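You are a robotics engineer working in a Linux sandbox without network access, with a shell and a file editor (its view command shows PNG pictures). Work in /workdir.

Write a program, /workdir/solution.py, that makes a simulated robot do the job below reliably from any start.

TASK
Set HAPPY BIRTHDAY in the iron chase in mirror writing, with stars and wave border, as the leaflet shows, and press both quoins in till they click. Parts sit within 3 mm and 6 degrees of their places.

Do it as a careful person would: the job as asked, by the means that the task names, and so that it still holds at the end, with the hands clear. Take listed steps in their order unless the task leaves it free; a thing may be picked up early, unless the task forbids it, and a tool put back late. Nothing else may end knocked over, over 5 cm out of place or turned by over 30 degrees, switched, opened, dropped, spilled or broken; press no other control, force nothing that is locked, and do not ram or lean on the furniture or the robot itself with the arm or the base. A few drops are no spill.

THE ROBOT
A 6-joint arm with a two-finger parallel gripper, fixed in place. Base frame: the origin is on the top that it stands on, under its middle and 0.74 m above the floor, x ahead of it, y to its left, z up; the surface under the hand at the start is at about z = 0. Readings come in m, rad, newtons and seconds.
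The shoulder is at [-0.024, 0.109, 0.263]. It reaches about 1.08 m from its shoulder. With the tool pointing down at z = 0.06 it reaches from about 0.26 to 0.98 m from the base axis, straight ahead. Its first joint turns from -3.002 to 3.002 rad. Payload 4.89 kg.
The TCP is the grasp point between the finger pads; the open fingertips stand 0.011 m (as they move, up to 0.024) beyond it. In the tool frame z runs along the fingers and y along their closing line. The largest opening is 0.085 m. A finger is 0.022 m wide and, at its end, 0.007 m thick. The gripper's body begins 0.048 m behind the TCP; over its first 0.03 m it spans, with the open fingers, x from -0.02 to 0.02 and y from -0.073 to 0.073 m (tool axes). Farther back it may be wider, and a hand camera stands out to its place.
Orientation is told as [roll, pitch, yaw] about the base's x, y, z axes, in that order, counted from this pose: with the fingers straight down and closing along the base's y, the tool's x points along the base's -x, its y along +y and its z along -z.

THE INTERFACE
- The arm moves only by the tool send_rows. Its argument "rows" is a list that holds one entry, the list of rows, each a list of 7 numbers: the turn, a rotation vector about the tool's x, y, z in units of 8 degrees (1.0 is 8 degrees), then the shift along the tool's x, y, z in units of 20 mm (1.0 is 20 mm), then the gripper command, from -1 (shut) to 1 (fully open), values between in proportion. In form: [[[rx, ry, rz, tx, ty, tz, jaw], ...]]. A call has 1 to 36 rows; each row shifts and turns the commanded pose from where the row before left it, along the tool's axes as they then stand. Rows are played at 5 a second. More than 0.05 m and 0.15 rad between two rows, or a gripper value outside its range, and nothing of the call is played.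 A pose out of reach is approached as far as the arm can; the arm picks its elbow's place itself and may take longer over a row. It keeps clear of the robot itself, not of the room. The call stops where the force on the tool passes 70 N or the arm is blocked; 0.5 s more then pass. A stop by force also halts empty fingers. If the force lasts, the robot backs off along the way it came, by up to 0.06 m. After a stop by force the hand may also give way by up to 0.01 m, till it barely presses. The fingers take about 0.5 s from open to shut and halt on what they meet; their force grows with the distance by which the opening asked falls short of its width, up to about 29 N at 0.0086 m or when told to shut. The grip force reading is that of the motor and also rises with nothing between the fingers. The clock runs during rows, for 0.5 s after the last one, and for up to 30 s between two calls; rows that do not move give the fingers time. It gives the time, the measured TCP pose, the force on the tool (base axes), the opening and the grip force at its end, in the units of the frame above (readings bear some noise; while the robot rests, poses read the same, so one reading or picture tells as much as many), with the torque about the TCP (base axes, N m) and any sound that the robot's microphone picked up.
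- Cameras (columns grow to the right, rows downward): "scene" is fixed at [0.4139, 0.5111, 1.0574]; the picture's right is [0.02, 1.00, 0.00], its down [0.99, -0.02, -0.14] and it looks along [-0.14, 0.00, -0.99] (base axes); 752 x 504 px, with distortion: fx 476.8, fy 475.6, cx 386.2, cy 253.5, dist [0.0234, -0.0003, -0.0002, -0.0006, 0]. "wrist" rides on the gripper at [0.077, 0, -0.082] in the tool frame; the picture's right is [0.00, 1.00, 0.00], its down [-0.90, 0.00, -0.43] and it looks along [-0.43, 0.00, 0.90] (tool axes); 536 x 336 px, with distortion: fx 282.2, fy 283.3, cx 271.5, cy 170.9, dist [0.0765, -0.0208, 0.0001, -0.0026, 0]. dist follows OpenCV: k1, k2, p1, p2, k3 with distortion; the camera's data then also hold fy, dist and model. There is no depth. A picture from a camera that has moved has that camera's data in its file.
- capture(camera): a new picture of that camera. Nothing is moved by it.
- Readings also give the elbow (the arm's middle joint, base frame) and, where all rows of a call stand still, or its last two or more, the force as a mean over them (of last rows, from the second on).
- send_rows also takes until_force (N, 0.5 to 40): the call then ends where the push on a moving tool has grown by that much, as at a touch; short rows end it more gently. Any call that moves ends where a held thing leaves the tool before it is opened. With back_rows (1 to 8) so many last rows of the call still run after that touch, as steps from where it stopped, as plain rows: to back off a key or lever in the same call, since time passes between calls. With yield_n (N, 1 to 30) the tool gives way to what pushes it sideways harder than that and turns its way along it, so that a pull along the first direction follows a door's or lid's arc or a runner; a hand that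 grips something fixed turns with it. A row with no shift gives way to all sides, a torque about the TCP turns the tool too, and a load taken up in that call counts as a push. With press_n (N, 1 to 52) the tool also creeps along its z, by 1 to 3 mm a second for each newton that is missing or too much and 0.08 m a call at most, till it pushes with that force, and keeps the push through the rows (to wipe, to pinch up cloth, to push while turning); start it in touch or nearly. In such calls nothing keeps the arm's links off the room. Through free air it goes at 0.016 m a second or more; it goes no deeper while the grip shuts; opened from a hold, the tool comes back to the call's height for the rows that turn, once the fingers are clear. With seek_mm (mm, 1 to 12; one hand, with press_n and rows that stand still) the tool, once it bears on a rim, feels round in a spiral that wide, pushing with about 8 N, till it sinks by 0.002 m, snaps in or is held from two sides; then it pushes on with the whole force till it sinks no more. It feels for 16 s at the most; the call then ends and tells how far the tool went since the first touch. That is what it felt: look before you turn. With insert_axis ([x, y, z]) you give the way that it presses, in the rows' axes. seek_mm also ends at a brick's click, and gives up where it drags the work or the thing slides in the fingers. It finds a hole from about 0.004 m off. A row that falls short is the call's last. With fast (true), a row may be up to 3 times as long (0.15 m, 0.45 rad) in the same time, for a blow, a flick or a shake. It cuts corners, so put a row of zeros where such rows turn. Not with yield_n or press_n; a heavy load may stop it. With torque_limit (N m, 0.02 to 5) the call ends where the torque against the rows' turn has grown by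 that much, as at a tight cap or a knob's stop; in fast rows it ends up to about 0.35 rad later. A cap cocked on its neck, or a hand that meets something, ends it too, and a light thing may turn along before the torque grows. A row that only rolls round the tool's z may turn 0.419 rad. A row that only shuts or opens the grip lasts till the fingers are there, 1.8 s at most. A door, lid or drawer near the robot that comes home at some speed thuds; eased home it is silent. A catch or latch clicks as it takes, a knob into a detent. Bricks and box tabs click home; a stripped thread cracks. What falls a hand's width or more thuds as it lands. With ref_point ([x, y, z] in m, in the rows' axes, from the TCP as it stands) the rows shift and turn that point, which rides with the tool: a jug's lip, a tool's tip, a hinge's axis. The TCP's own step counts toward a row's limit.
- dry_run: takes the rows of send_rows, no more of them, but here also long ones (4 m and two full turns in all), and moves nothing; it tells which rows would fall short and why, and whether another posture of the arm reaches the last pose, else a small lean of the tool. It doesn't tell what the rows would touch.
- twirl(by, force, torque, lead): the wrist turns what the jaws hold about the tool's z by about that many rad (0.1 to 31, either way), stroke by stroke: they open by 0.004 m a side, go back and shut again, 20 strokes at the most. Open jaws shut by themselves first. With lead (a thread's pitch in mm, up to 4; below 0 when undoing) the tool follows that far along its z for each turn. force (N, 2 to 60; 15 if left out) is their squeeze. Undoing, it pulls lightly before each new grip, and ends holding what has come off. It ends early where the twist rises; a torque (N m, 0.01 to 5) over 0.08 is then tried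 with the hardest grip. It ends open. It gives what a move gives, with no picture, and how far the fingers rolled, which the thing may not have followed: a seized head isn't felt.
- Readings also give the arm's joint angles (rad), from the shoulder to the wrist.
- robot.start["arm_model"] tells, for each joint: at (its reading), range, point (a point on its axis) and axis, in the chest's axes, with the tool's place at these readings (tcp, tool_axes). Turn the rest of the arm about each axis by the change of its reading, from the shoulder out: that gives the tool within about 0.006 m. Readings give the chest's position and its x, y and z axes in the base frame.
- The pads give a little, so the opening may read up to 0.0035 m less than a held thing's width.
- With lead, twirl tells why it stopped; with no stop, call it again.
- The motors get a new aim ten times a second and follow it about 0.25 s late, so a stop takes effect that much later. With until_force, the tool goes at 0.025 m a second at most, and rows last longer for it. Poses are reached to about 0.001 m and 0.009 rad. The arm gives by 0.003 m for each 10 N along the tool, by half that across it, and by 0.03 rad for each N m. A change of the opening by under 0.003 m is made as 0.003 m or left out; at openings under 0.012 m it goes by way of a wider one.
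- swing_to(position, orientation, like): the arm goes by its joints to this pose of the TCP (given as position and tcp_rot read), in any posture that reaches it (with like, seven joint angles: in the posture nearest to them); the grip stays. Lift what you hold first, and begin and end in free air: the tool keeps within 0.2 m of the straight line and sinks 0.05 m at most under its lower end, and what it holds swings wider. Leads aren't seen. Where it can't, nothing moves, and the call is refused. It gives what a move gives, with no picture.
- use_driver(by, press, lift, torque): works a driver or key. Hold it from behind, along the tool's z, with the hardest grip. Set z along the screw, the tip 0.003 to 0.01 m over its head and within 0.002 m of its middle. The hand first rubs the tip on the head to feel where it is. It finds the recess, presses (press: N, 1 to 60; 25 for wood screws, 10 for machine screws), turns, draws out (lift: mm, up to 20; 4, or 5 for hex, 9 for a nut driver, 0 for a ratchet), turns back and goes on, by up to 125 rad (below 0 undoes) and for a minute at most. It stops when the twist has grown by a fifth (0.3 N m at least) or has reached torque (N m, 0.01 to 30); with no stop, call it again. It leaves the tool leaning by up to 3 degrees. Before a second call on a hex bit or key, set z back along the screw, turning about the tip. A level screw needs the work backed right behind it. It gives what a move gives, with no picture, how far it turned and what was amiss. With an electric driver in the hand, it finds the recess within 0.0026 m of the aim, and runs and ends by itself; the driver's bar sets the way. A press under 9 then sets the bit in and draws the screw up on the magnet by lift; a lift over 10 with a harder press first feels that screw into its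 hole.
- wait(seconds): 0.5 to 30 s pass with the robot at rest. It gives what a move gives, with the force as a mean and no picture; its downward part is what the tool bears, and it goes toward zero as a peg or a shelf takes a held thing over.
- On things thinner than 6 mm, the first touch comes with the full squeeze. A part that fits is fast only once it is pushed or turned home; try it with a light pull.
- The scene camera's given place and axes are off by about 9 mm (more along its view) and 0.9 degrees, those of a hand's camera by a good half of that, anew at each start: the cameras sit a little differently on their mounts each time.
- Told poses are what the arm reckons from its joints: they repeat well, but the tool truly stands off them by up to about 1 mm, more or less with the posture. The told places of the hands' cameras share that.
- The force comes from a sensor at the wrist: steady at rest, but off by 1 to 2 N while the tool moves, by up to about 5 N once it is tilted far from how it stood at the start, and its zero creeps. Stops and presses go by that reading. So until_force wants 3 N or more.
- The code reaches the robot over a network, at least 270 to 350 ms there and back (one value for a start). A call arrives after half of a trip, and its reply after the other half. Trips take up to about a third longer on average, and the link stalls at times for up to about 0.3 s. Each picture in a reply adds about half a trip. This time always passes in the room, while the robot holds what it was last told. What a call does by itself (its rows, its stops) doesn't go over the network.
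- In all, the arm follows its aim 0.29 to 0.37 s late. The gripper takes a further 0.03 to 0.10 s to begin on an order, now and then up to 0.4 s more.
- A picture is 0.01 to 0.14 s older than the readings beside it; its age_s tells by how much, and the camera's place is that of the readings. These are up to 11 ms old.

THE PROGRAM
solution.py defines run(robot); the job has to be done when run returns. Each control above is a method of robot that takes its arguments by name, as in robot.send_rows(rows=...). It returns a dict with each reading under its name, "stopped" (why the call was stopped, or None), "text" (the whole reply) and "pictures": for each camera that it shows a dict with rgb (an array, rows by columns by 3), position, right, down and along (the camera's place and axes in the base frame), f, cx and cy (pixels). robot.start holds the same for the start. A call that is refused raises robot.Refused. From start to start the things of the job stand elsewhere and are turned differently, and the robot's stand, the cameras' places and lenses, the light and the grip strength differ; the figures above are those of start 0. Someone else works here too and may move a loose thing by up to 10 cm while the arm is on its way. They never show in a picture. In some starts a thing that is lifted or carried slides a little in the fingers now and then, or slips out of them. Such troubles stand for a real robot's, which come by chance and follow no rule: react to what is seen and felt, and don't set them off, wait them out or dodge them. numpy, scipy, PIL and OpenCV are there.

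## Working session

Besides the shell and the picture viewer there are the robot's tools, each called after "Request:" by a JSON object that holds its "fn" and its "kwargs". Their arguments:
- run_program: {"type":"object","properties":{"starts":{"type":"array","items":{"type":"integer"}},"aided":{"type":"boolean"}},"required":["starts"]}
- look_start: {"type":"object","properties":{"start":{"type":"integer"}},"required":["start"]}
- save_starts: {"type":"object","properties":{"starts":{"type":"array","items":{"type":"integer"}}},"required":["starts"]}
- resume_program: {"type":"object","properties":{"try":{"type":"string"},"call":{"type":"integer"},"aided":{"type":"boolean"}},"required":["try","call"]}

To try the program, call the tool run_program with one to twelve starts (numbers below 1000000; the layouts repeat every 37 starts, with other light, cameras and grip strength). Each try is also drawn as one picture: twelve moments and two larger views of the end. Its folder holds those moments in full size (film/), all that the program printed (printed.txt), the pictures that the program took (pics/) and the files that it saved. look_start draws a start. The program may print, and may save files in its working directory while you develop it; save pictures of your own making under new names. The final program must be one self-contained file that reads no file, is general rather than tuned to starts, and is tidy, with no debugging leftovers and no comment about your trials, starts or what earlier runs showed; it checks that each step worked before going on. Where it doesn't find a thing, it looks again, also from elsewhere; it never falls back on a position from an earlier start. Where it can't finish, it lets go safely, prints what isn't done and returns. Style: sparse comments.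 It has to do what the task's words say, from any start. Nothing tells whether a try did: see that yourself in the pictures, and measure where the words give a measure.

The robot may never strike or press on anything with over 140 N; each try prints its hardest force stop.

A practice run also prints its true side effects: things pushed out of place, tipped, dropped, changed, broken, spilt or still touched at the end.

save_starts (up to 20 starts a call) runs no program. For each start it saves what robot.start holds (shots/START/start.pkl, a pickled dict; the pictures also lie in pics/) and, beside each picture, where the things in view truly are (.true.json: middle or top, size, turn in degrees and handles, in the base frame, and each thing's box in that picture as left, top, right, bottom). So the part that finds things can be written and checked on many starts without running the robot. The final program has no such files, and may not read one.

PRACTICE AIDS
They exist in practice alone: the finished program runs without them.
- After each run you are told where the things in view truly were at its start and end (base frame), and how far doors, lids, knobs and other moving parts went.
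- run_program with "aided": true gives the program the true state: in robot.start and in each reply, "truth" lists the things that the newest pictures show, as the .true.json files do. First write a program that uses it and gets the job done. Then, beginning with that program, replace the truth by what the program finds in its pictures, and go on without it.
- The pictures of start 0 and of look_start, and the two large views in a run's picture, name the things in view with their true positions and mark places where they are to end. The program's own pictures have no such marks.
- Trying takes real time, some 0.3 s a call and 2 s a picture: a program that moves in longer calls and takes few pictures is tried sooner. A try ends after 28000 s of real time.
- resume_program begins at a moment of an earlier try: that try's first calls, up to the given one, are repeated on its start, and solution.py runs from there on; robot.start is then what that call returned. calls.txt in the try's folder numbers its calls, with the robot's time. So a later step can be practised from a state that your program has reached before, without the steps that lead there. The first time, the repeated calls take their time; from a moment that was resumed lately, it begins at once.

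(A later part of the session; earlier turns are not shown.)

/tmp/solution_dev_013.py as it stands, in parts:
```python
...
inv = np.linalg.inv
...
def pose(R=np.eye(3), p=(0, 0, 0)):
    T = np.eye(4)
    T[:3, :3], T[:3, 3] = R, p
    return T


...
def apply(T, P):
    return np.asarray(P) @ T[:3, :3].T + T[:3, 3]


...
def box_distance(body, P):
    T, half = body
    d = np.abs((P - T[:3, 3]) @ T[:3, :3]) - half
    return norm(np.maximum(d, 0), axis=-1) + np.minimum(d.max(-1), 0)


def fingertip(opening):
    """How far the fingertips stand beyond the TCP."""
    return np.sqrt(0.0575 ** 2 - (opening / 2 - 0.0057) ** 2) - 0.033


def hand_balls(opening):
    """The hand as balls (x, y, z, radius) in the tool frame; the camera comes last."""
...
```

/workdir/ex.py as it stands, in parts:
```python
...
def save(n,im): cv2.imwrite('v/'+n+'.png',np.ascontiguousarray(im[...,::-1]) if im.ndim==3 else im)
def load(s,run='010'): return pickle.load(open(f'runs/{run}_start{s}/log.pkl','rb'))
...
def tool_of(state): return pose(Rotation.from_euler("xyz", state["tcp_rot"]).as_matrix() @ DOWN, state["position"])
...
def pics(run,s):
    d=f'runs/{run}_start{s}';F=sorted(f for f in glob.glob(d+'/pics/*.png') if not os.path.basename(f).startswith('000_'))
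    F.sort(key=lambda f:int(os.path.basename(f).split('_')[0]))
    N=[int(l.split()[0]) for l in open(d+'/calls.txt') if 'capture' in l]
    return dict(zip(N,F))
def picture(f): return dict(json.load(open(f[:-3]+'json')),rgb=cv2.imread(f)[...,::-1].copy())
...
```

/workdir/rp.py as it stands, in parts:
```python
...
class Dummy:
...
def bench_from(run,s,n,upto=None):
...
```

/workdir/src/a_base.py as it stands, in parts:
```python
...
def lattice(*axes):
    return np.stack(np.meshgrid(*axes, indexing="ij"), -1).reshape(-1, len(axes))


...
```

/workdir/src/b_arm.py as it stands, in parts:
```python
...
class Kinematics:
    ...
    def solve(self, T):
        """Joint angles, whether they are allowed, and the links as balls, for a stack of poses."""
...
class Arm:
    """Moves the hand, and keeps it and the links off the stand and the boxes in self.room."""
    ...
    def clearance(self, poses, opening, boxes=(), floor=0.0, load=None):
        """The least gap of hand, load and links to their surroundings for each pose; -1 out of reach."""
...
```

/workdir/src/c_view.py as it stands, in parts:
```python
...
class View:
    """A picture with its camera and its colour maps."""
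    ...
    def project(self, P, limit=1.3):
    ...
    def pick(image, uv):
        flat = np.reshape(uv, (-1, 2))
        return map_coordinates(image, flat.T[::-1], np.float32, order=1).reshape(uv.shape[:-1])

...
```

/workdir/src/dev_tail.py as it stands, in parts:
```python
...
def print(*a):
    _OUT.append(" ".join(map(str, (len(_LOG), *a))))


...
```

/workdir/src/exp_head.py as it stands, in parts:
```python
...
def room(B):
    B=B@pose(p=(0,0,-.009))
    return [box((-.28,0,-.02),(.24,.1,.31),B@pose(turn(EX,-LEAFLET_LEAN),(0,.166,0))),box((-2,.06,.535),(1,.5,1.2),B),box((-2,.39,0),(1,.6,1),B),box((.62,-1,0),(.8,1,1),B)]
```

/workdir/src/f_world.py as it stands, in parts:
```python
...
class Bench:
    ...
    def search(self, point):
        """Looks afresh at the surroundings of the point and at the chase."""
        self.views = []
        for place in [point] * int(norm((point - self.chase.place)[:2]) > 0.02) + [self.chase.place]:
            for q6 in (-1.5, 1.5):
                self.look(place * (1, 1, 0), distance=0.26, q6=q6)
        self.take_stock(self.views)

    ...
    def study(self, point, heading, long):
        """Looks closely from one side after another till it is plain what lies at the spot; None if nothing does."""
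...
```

View /workdir/v/a.png

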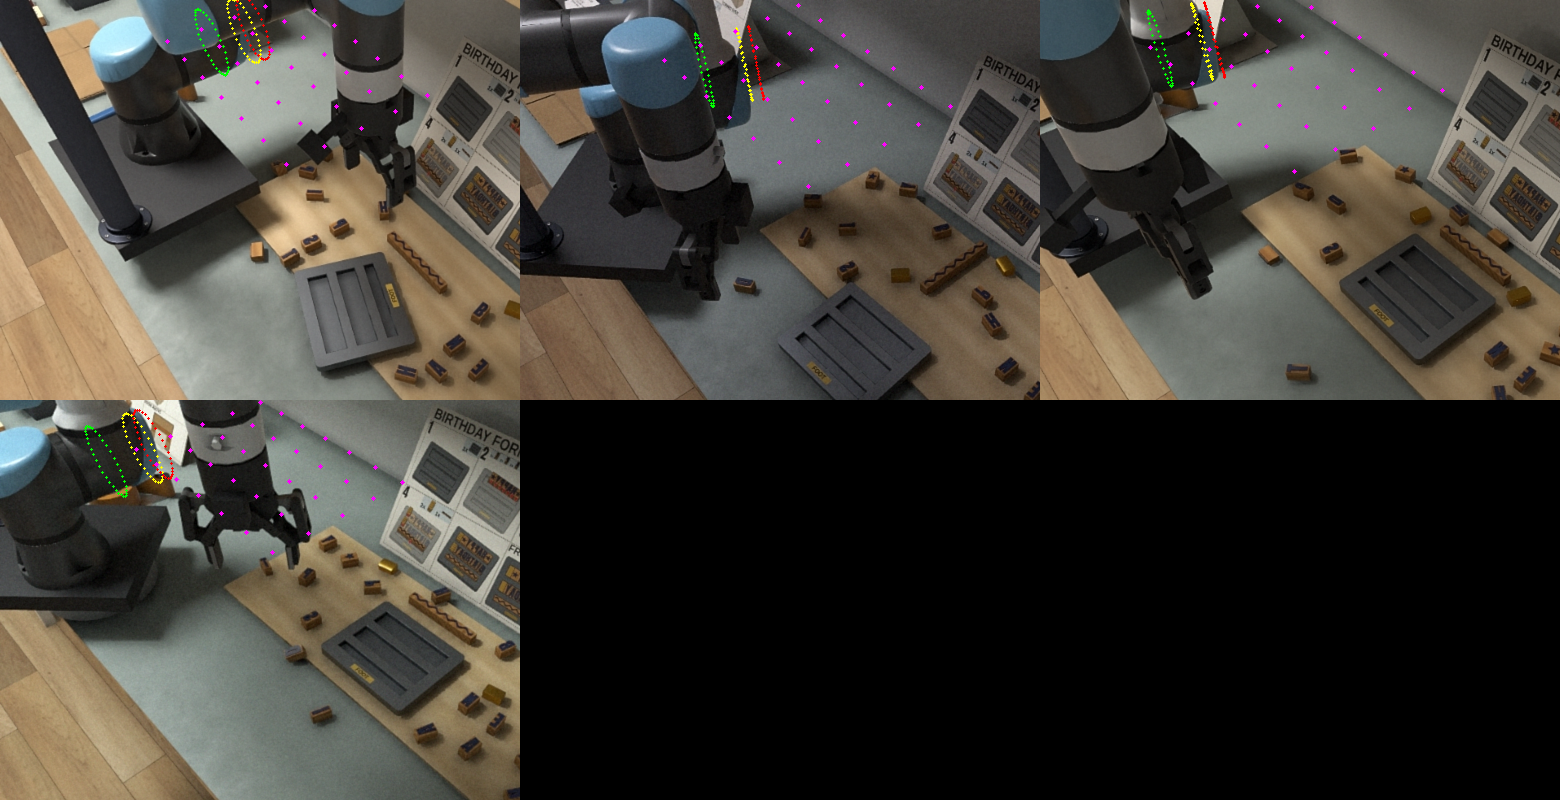

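```bash
cd /workdir
cat src/exp_dry.py; ls runs/008_start22 runs/009_start22; head -c 2500 runs/008_start22/printed.txt; echo; head -c 1500 runs/009_start22/printed.txt; sed -n '/^41[0-6] /p' runs/013_start31/calls.txt
```

```text
def run(robot):
    arm=Arm(robot)
    B,_=find_board(robot.start['pictures']['scene']);arm.room=room(B)
    home=pose(B[:3,:3]@DOWN,apply(B,[0,-.15,.2]));home=arm.model.with_last_joint(home[None],np.zeros(1))[0]
    arm.travel(home)
    rng=np.random.default_rng(1);out=[]
    while len(out)<260:
        near=len(out)%2
        p=apply(B,rng.uniform((-.42,-.36,.02),(.45,.0 if near else .18,.2)))
        a=rng.uniform(0,6.28);R=turn(np.array([np.cos(a),np.sin(a),0]),rng.uniform(0,1.1))@turn(EZ,rng.uniform(0,6.28))@DOWN
        T=pose(R,p);keep=arm.room;arm.room=[];g=arm.clearance([T],.05,(),-1)[0];arm.room=keep
        if g==-1 or (near and not -.025<g<.02):continue
        path=arm.sweep(arm.aim,T)
        if len(path)>36:path=path[len(path)%2==0::2]
        if len(path)>36:continue
        chain=[arm.aim,*path];steps=[untwist(inv(a)@b) for a,b in zip(chain,chain[1:])]
        rows=[[*map(float,s[:3]/(8*DEG)),*map(float,s[3:]/.02),.2] for s in steps]
        try:r=robot.dry_run(rows=[rows])
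        except robot.Refused as e:print(e);continue
        out.append((np.array(path),r['text'].split('truth')[0][:400]))
    pickle.dump((robot.start,B,out),open('dry.pkl','wb'))
    # what becomes of the commanded pose after a short row
    goal=shifted(arm.aim,unit((arm.aim[:3,3]-arm.model.origin)*(1,1,0))*.6)
    print(arm.move(goal,.045),arm.state['text'].split('out of reach')[-1][:150],arm.tool[:3,3])
    for i in range(3):
        arm.move(shifted(arm.aim,-unit((arm.aim[:3,3]-arm.model.origin)*(1,1,0))*.02));print(arm.aim[:3,3],arm.tool[:3,3])
runs/008_start22:
calls.txt
film
film.png
pics
printed.txt
solution.py

runs/009_start22:
calls.txt
dry.pkl
film
film.png
pics
printed.txt
solution.py
ik [ 0.001  0.    -0.    -0.    -0.     0.001]
17
[[-2.04  0.68  1.12  1.8   1.6  -2.  ]
 [-2.01  0.54  1.39  1.94  1.65 -1.88]
 [-1.97  0.41  1.62  2.05  1.7  -1.75]
 [-1.92  0.3   1.82  2.14  1.75 -1.63]
 [-1.85  0.2   2.    2.2   1.81 -1.51]
 [-1.77  0.1   2.16  2.24  1.86 -1.39]
 [-1.66  0.01  2.3   2.25  1.91 -1.27]
 [-1.52 -0.08  2.42  2.22  1.94 -1.15]
 [-1.33 -0.16  2.52  2.14  1.96 -1.03]]
{'stopped': None, 'text': "would fall short: row 1, 2, 3, 4, 5, 6, 7, 8, 9, 10, 11, 12, 13, 14, 15, 16, 17 (row 1: the arm would meet the robot's body; short by 0.028 m and 0.052 rad; another posture of the arm reaches the last pose)", 'would fall short': "row 1, 2, 3, 4, 5, 6, 7, 8, 9, 10, 11, 12, 13, 14, 15, 16, 17 (row 1: the arm would meet the robot's body; short by 0.028 m and 0.052 rad; another posture of the arm reaches the last pose)", 'truth': [{'name': 'iron chase', 'centre': [0.275, -0.56, 0.019], 'size': [0.201, 0.168, 0.019], 'yaw': -90.0, 'tilt': 0, 'foot_top_z': [0.009, 0.028]}, {'name': 'star block', 'centre': [0.406, -0.253, 0.021], 'size': [0.021, 0.034, 0.023], 'yaw':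 -127.0, 'tilt': 0, 'foot_top_z': [0.009, 0.032]}, {'name': 'letter h block', 'centre': [0.345, -0.409, 0.021], 'size': [0.018, 0.034, 0.023], 'yaw': -17.0, 'tilt': 0, 'foot_top_z': [0.009, 0.032]}, {'name': 'letter a block', 'centre': [0.243, -0.71, 0.021], 'size': [0.018, 0.034, 0.023], 'yaw': 5.0, 'tilt': 0, 'foot_top_z': [0.009, 0.032]}, {'name': 'letter p block', 'centre': [0.331, -0.2, 0.021], 'size': [0.019, 0.034, 0.023], 'yaw': 27.0, 'tilt': 0, 'foot_top_z': [0.009, 0.032]}, {'name': 'letter p block', 'centre': [0.405, -0.364, 0.021], 'size': [0.019, 0.034, 0.023], 'yaw': 133.0, 'tilt': 0, 'foot_top_z': [0.009, 0.032]}, {'name': 'letter y block', 'centre': [0.298, -0.908, 0.021], 'size': [0.02, 0.034, 0.023], 'yaw': -134.0, 'tilt': 0, 'foot_top_z': [0.009, 0.032]}, {'name': 'star block', 'centre': [0.462, -0.814, 0.019], 'size': [0.021, 0.034, 0.023], 'yaw': 125.0, 'tilt': 25, 'foot_top_z': [0.0, 0.038]}, {'name': 'letter b block', 'centre': [0.423, -0.751, 0.021], 'size': [0.017, 0.034, 0.023], 'yaw': 30.0, 'tilt': 0, 'foot_top_z': [0.009, 0.032]}, {'name': 'letter i block', 'centre': [0.09, -0.523, 0.012], 'size': [0.012, 0.034, 0.023], 'yaw': 6.0, 'tilt': 0, 'foot_top_z': [0.0, 0.023]}, {'name': 'letter r block', 'centre': [0.414, -0.903, 0.021], 'size': [0.02, 0.034, 0.023], 'yaw': 96.0, 'tilt': 0, 'foot_top_z': [0.009, 0.032]}, {'name': 'letter t block', 'centre': [0
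out of reach , approached as far as the arm can: row 9 (row 9: joint 3 at its end (1 is at the shoulder); short by 0.044 m and 0.0 rad)
joints allow a turn about t [ 0.2014 -0.8951  0.2077]
[ 0.19827746 -0.87534526  0.2077    ] [ 0.1982 -0.8752  0.2069]
[ 0.19515492 -0.85559052  0.2077    ] [ 0.1954 -0.8557  0.2078]
[ 0.19203239 -0.83583578  0.2077    ] [ 0.1919 -0.8362  0.2073]
410 1133.8 s send_rows
411 1136.7 s send_rows
412 1138.5 s send_rows
413 1140.6 s send_rows
414 1141.2 s capture
415 1154.6 s send_rows
416 1156.1 s send_rows
```

```bash
cd /workdir; python3 - <<'EOF'
exec(open('/workdir/rp.py').read())
import re
st,B,out=pickle.load(open('runs/009_start22/dry.pkl','rb'));arm=Arm(Dummy(st));R=[];okg=[]
for path,text in out:
    g=arm.clearance(path,.05,(),-1)
    m=re.search(r'fall short: row (\d+).*?\(row \d+: ([^;]*); short by ([\d.]+) m',text)
    if m: k=int(m[1])-1;R.append((round(g[k]*1e3),m[2][:40],m[3],np.round(arm.model.solve(path[k:k+1])[0][0],2).tolist()))
    else: okg.append(g.min())
print(len(R),np.percentile(okg,[0,5,25,50])*1e3,out[0][1][:200])
for r in sorted(R,reverse=True)[:22]: print(r)
EOF
```

```text
73 [-37.134 -27.037  -6.819  22.629] every row is in reach
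(1, "the arm would meet the robot's body", '0.01', [-1.51, 0.9, 2.57, 4.14, 1.87, 2.63])
(-3, "the arm would meet the robot's body", '0.023', [-1.81, 0.24, 2.32, 1.55, 1.89, 0.63])
(-4, "the arm would meet the robot's body", '0.012', [-1.01, 0.33, 2.74, 3.06, 2.48, -1.05])
(-6, "the arm would meet the robot's body", '0.006', [-1.92, 0.3, 1.89, 2.18, 1.59, 2.61])
(-7, "the arm would meet the robot's body", '0.005', [-1.89, -0.03, 2.33, 2.2, 1.52, 1.31])
(-7, "the arm would meet the robot's body", '0.005', [-1.9, 0.33, 1.81, 1.46, 1.72, 2.05])
(-8, "the arm would meet the robot's body", '0.009', [-1.87, 0.49, 2.65, 3.69, 1.19, 2.07])
(-8, "the arm would meet the robot's body", '0.006', [-1.88, 0.06, 2.4, 2.28, 1.23, 0.34])
(-8, "the arm would meet the robot's body", '0.005', [-1.86, -0.1, 2.35, 2.15, 1.9, 1.27])
(-10, "the arm would meet the robot's body", '0.007', [-1.9, 0.06, 2.39, 2.47, 1.37, 0.52])
(-11, "the arm would meet the robot's body", '0.01', [-1.9, -0.06, 2.29, 2.14, 1.59, 0.36])
(-11, "the arm would meet the robot's body", '0.003', [-1.86, 0.07, 2.44, 2.29, 1.23, 0.43])
(-12, "the arm would meet the robot's body", '0.018', [-1.89, -0.01, 2.39, 1.9, 1.7, -1.67])
(-12, "the arm would meet the robot's body", '0.007', [-1.87, -0.04, 2.39, 2.26, 1.0, 1.44])
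(-12, "the arm would meet the robot's body", '0.004', [-1.93, 0.3, 1.95, 1.74, 1.16, -0.25])
(-13, "the arm would meet the robot's body", '0.01', [-1.87, -0.04, 2.53, 2.6, 1.59, -1.39])
(-13, "the arm would meet the robot's body", '0.009', [-1.91, 0.41, 2.33, 2.77, 1.68, -1.75])
(-13, "the arm would meet the robot's body", '0.006', [-1.87, 0.06, 2.45, 2.18, 1.4, -2.01])
(-13, "the arm would meet the robot's body", '0.006', [-1.92, 0.11, 2.37, 2.05, 1.21, 1.19])
(-14, "the arm would meet the robot's body", '0.017', [-1.89, 0.0, 2.4, 2.2, 2.0, 2.1])
(-14, "the arm would meet the robot's body", '0.014', [-1.91, 0.41, 2.01, 2.21, 1.64, 0.65])
(-14, "the arm would meet the robot's body", '0.013', [-1.92, 0.41, 2.13, 2.9, 1.33, 0.31])
```

```bash
cd /workdir; grep -E "^(17[0-9]|24[1-4]) " runs/013_start25/out.txt | cut -c1-200; grep -E "^189 .*<\*" runs/013_start25/out.txt; python3 - <<'EOF'
exec(open('/workdir/rp.py').read())
P=pics('013',25);ks=[k for k in P if 171<k<190][:8]+[k for k in P if 241<k<246][:1];print(ks)
ims=[picture(P[k])['rgb'] for k in ks]
while len(ims)%3: ims.append(ims[0]*0)
save('a',np.vstack([np.hstack(ims[i:i+3]) for i in range(0,len(ims),3)]))
st=pickle.load(open('shots/25/start.pkl','rb'))
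import json
for f in glob.glob('shots/25/pics/*scene.true.json'):
    print([t for t in json.load(open(f)) if 'star' in t['name']])
EOF
```

```text
171 seated Y True <Y e0.84 L0.98 v1 > [ 0.6 -0.9 -7.2 -0.8  0.4 -0.6] [55.3 77.8]
171 shift <* e0.57 L0.91 v3 sure > [ 156.7 -370.1  915.7] [378.4 -30.3  13. ] lean 0.87 0.64 to [   0.    0. 1000.] [-270.   90.   16.]
173 confirm * True <* e0.55 L0.97 v1 > [23.3 15.5 -2.1 -0.8  0.1  0.1]
175 grip 0.0m 21.0m [-4.3 -3.3  0.9 -0.1 -0.1  0.2]
176 Looking again: '*' is not between the fingers as planned
176 trouble 387.50
241 staged <B e0.86 L0.98 v1 sure flat > [   0.    0. 1000.] [ 1.  -2.   3.8 -0.3  0.5  0.1]
241 shift <quoin e0.69 v5 sure flat [0.72, 0.63, 0.55, 0.51]> [1000.   -0.    0.] [98.1 82.1 13.5] lean 0.87 0.50 to [   0.    0. 1000.] [  30.  -300.     6.5]
243 confirm quoin True <quoin e0.90 v1 flat > [ 1.  -0.   0.  -0.  -0.1  1. ]
244 Looking again: the fingers met something
244 trouble 670.00
189 part <* e0.56 L0.97 v2 sure flat > [460.2  -6.1   7. ] [   0.    0. 1000.]
[173, 179, 181, 183, 185, 187, 189, 243]Traceback (most recent call last):
  File "<stdin>", line 9, in <module>
TypeError: string indices must be integers, not 'str'
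```

View /workdir/v/a.png

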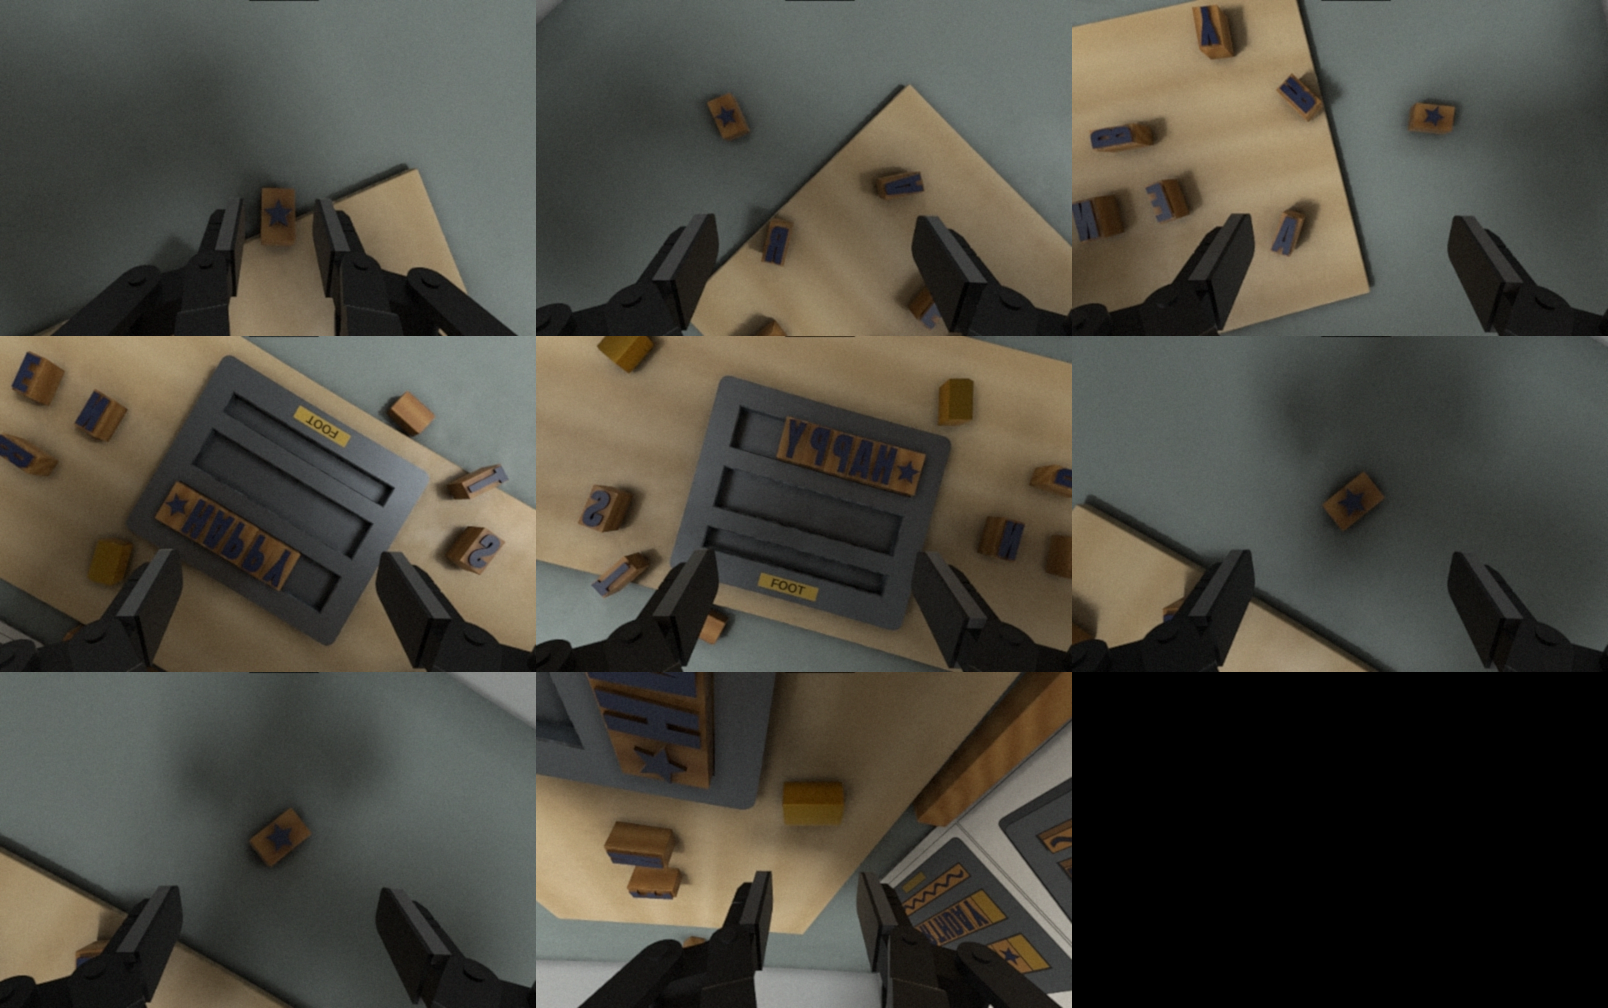

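```bash
cd /workdir; cat > solution.py <<'EOF'
def run(robot):
    s = robot.start
    print({k: s[k] for k in ("position", "tcp_rot", "force", "moment", "opening", "joint angles", "elbow", "stopped") if k in s})
    robot.capture(camera="scene")
    robot.capture(camera="wrist")
EOF
```

```text
(no output)
```

Request:
{"fn": "resume_program", "kwargs": {"try": "013_start25", "call": 244, "aided": true}}

```text
start 25: the program ran to its end; ended at 671 s after 2 calls; force stops 0; side effects: chase is still touched; picture: runs/016_start25/film.png
truly, at the start (base frame, m): iron chase middle [0.201, 0.59, 0.019], turned 45.0 degrees; star block middle [-0.093, 0.469, 0.021], turned -119.0 degrees; letter h block middle [-0.006, 0.584, 0.021], turned 0.0 degrees; letter a block middle [0.43, 0.728, 0.021], turned -15.0 degrees; letter p block middle [0.023, 0.379, 0.021], turned -82.0 degrees; letter p block middle [0.083, 0.642, 0.021], turned 7.0 degrees; letter y block middle [0.309, 0.9, 0.021], turned -141.0 degrees; star block middle [0.466, 0.861, 0.018], turned -68.0 degrees; letter b block middle [0.29, 0.785, 0.021], turned -48.0 degrees; letter i block middle [0.248, 0.454, 0.006], turned 124.0 degrees; letter r block middle [0.399, 0.891, 0.021], turned -103.0 degrees; letter t block middle [0.175, 0.422, 0.021], turned -167.0 degrees; letter h block middle [0.353, 0.654, 0.021], turned 31.0 degrees; letter d block middle [-0.017, 0.409, 0.021], turned -104.0 degrees; letter a block middle [0.449, 0.786, 0.021], turned 12.0 degrees; letter y block middle [-0.113, 0.422, 0.021], turned 118.0 degrees
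truly, at the end (base frame, m): iron chase middle [0.201, 0.591, 0.019], turned 45.0 degrees; star block middle [0.217, 0.671, 0.029], turned 45.0 degrees; letter h block middle [-0.006, 0.584, 0.021], turned 0.0 degrees; letter a block middle [0.19, 0.644, 0.029], turned 45.0 degrees; letter p block middle [0.164, 0.618, 0.029], turned 45.0 degrees; letter p block middle [0.178, 0.631, 0.029], turned 45.0 degrees; letter y block middle [0.411, 0.552, 0.012], turned -120.0 degrees; star block middle [0.507, 0.937, 0.012], turned -66.0 degrees; letter b block middle [0.028, 0.596, 0.021], turned -30.0 degrees; letter i block middle [0.248, 0.454, 0.006], turned 124.0 degrees; letter r block middle [-0.077, 0.489, 0.021], turned 0.0 degrees; letter t block middle [0.175, 0.422, 0.021], turned -167.0 degrees; letter h block middle [0.203, 0.657, 0.029], turned 45.0 degrees; letter d block middle [-0.017, 0.409, 0.021], turned -104.0 degrees; letter a block middle [0.347, 0.488, 0.012], turned -61.0 degrees; letter y block middle [0.15, 0.603, 0.029], turned 45.0 degrees
{'position': [0.179, 0.7308, 0.0432], 'tcp_rot': [-0.002, -0.522, 1.044], 'force': [-0.6, 0.2, 0.4], 'moment': [0.18, -0.03, 0.04], 'opening': 0.04, 'joint angles': [1.264, 0.866, 0.0, 1.728, 3.105, 1.682, 0.192], 'elbow': [0.151, 0.3111, 0.539], 'stopped': "stopped in row 13: the force on the tool changed by as much as was asked; the commanded pose now lies on the row's line, as far along as the tool got"}
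```

```bash
cd /workdir; cp /tmp/solution_dev_013.py solution.py; python3 - <<'EOF'
exec(open('/workdir/rp.py').read())
F=sorted(glob.glob('runs/016_start25/pics/*.png'));print(F)
ims=[cv2.resize(cv2.imread(f)[...,::-1],(752,504)) for f in F[-2:]]
save('a',np.hstack(ims))
b=bench_from('013',25,47)
T=tool_of({'position': [0.179, 0.7308, 0.0432], 'tcp_rot': [-0.002, -0.522, 1.044]})
H=hand_balls(.04);P=apply(T,H[:,:3])
for n,bx in [('board',b.board.box),('chase',b.chase.box),('leaf',b.arm.room[0])]:
    d=box_distance(bx,P)-H[:,3];print(n,d.min(),H[d.argmin()])
print(apply(inv(b.board.pose),apply(T,[0,0,fingertip(.04)])), b.board.pose[:3,:3].T@T[:3,:3])
EOF
```

```text
['runs/016_start25/pics/288_scene.png', 'runs/016_start25/pics/289_wrist.png']
board 0.008997363581665503 [0.011 0.027 0.023 0.   ]
chase 0.0036789722489988103 [ 0.011 -0.027  0.017  0.   ]
leaf 0.07087917011600865 [-0.011  0.027  0.023  0.   ]
[0.094 0.082 0.019] [[-0.838 -0.255  0.483]
 [-0.222  0.967  0.126]
 [-0.499 -0.002 -0.867]]
```

View /workdir/v/a.png

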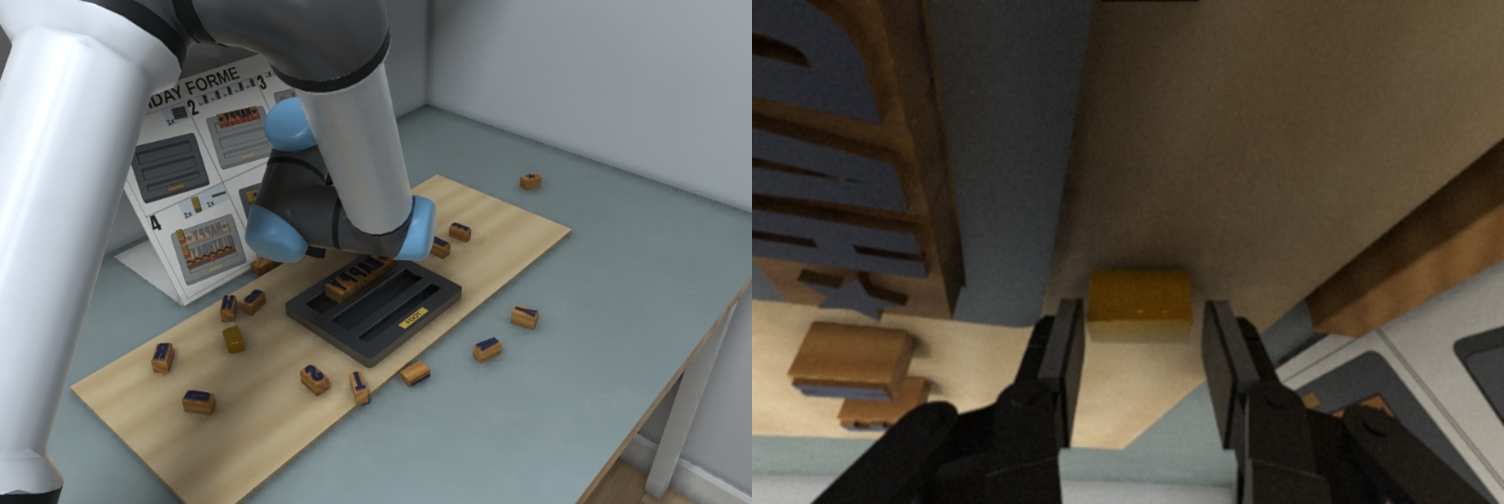

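```bash
cd /workdir; python3 - <<'EOF'
exec(open('/workdir/rp.py').read())
b=bench_from('013',25,47)
T=tool_of({'position': [0.179, 0.7308, 0.0432], 'tcp_rot': [-0.002, -0.522, 1.044]})
ims=[]
P=pics('013',25)
for f,op in (('runs/016_start25/pics/289_wrist.png',.04),(P[173],.033),(P[243],.04)):
  v=View(picture(f),b.optics);T=v.told@inv(b.mount)
  for x in (.011,):
    G=lattice((x,),np.arange(-.07,.07,.0002),np.arange(.03,-.05,-.0002)).reshape(700,400,3).transpose(1,0,2)
    im=np.dstack([v.pick(v.rgb[...,c],v.project(apply(T,G),3)) for c in range(3)])
    im=np.ascontiguousarray((255*(im/255)**.5).astype(np.uint8))
    for bl in hand_balls(op):
        cv2.circle(im,(int((bl[1]+.07)/.0002),int((.03-bl[2])/.0002)),max(int(bl[3]/.0002),2),(0,255,0),1)
    ims.append(im)
ims.append(im*0)
save('a',np.vstack([np.hstack(ims[:2]),np.hstack(ims[2:])]))
EOF
```

```text
(no output)
```

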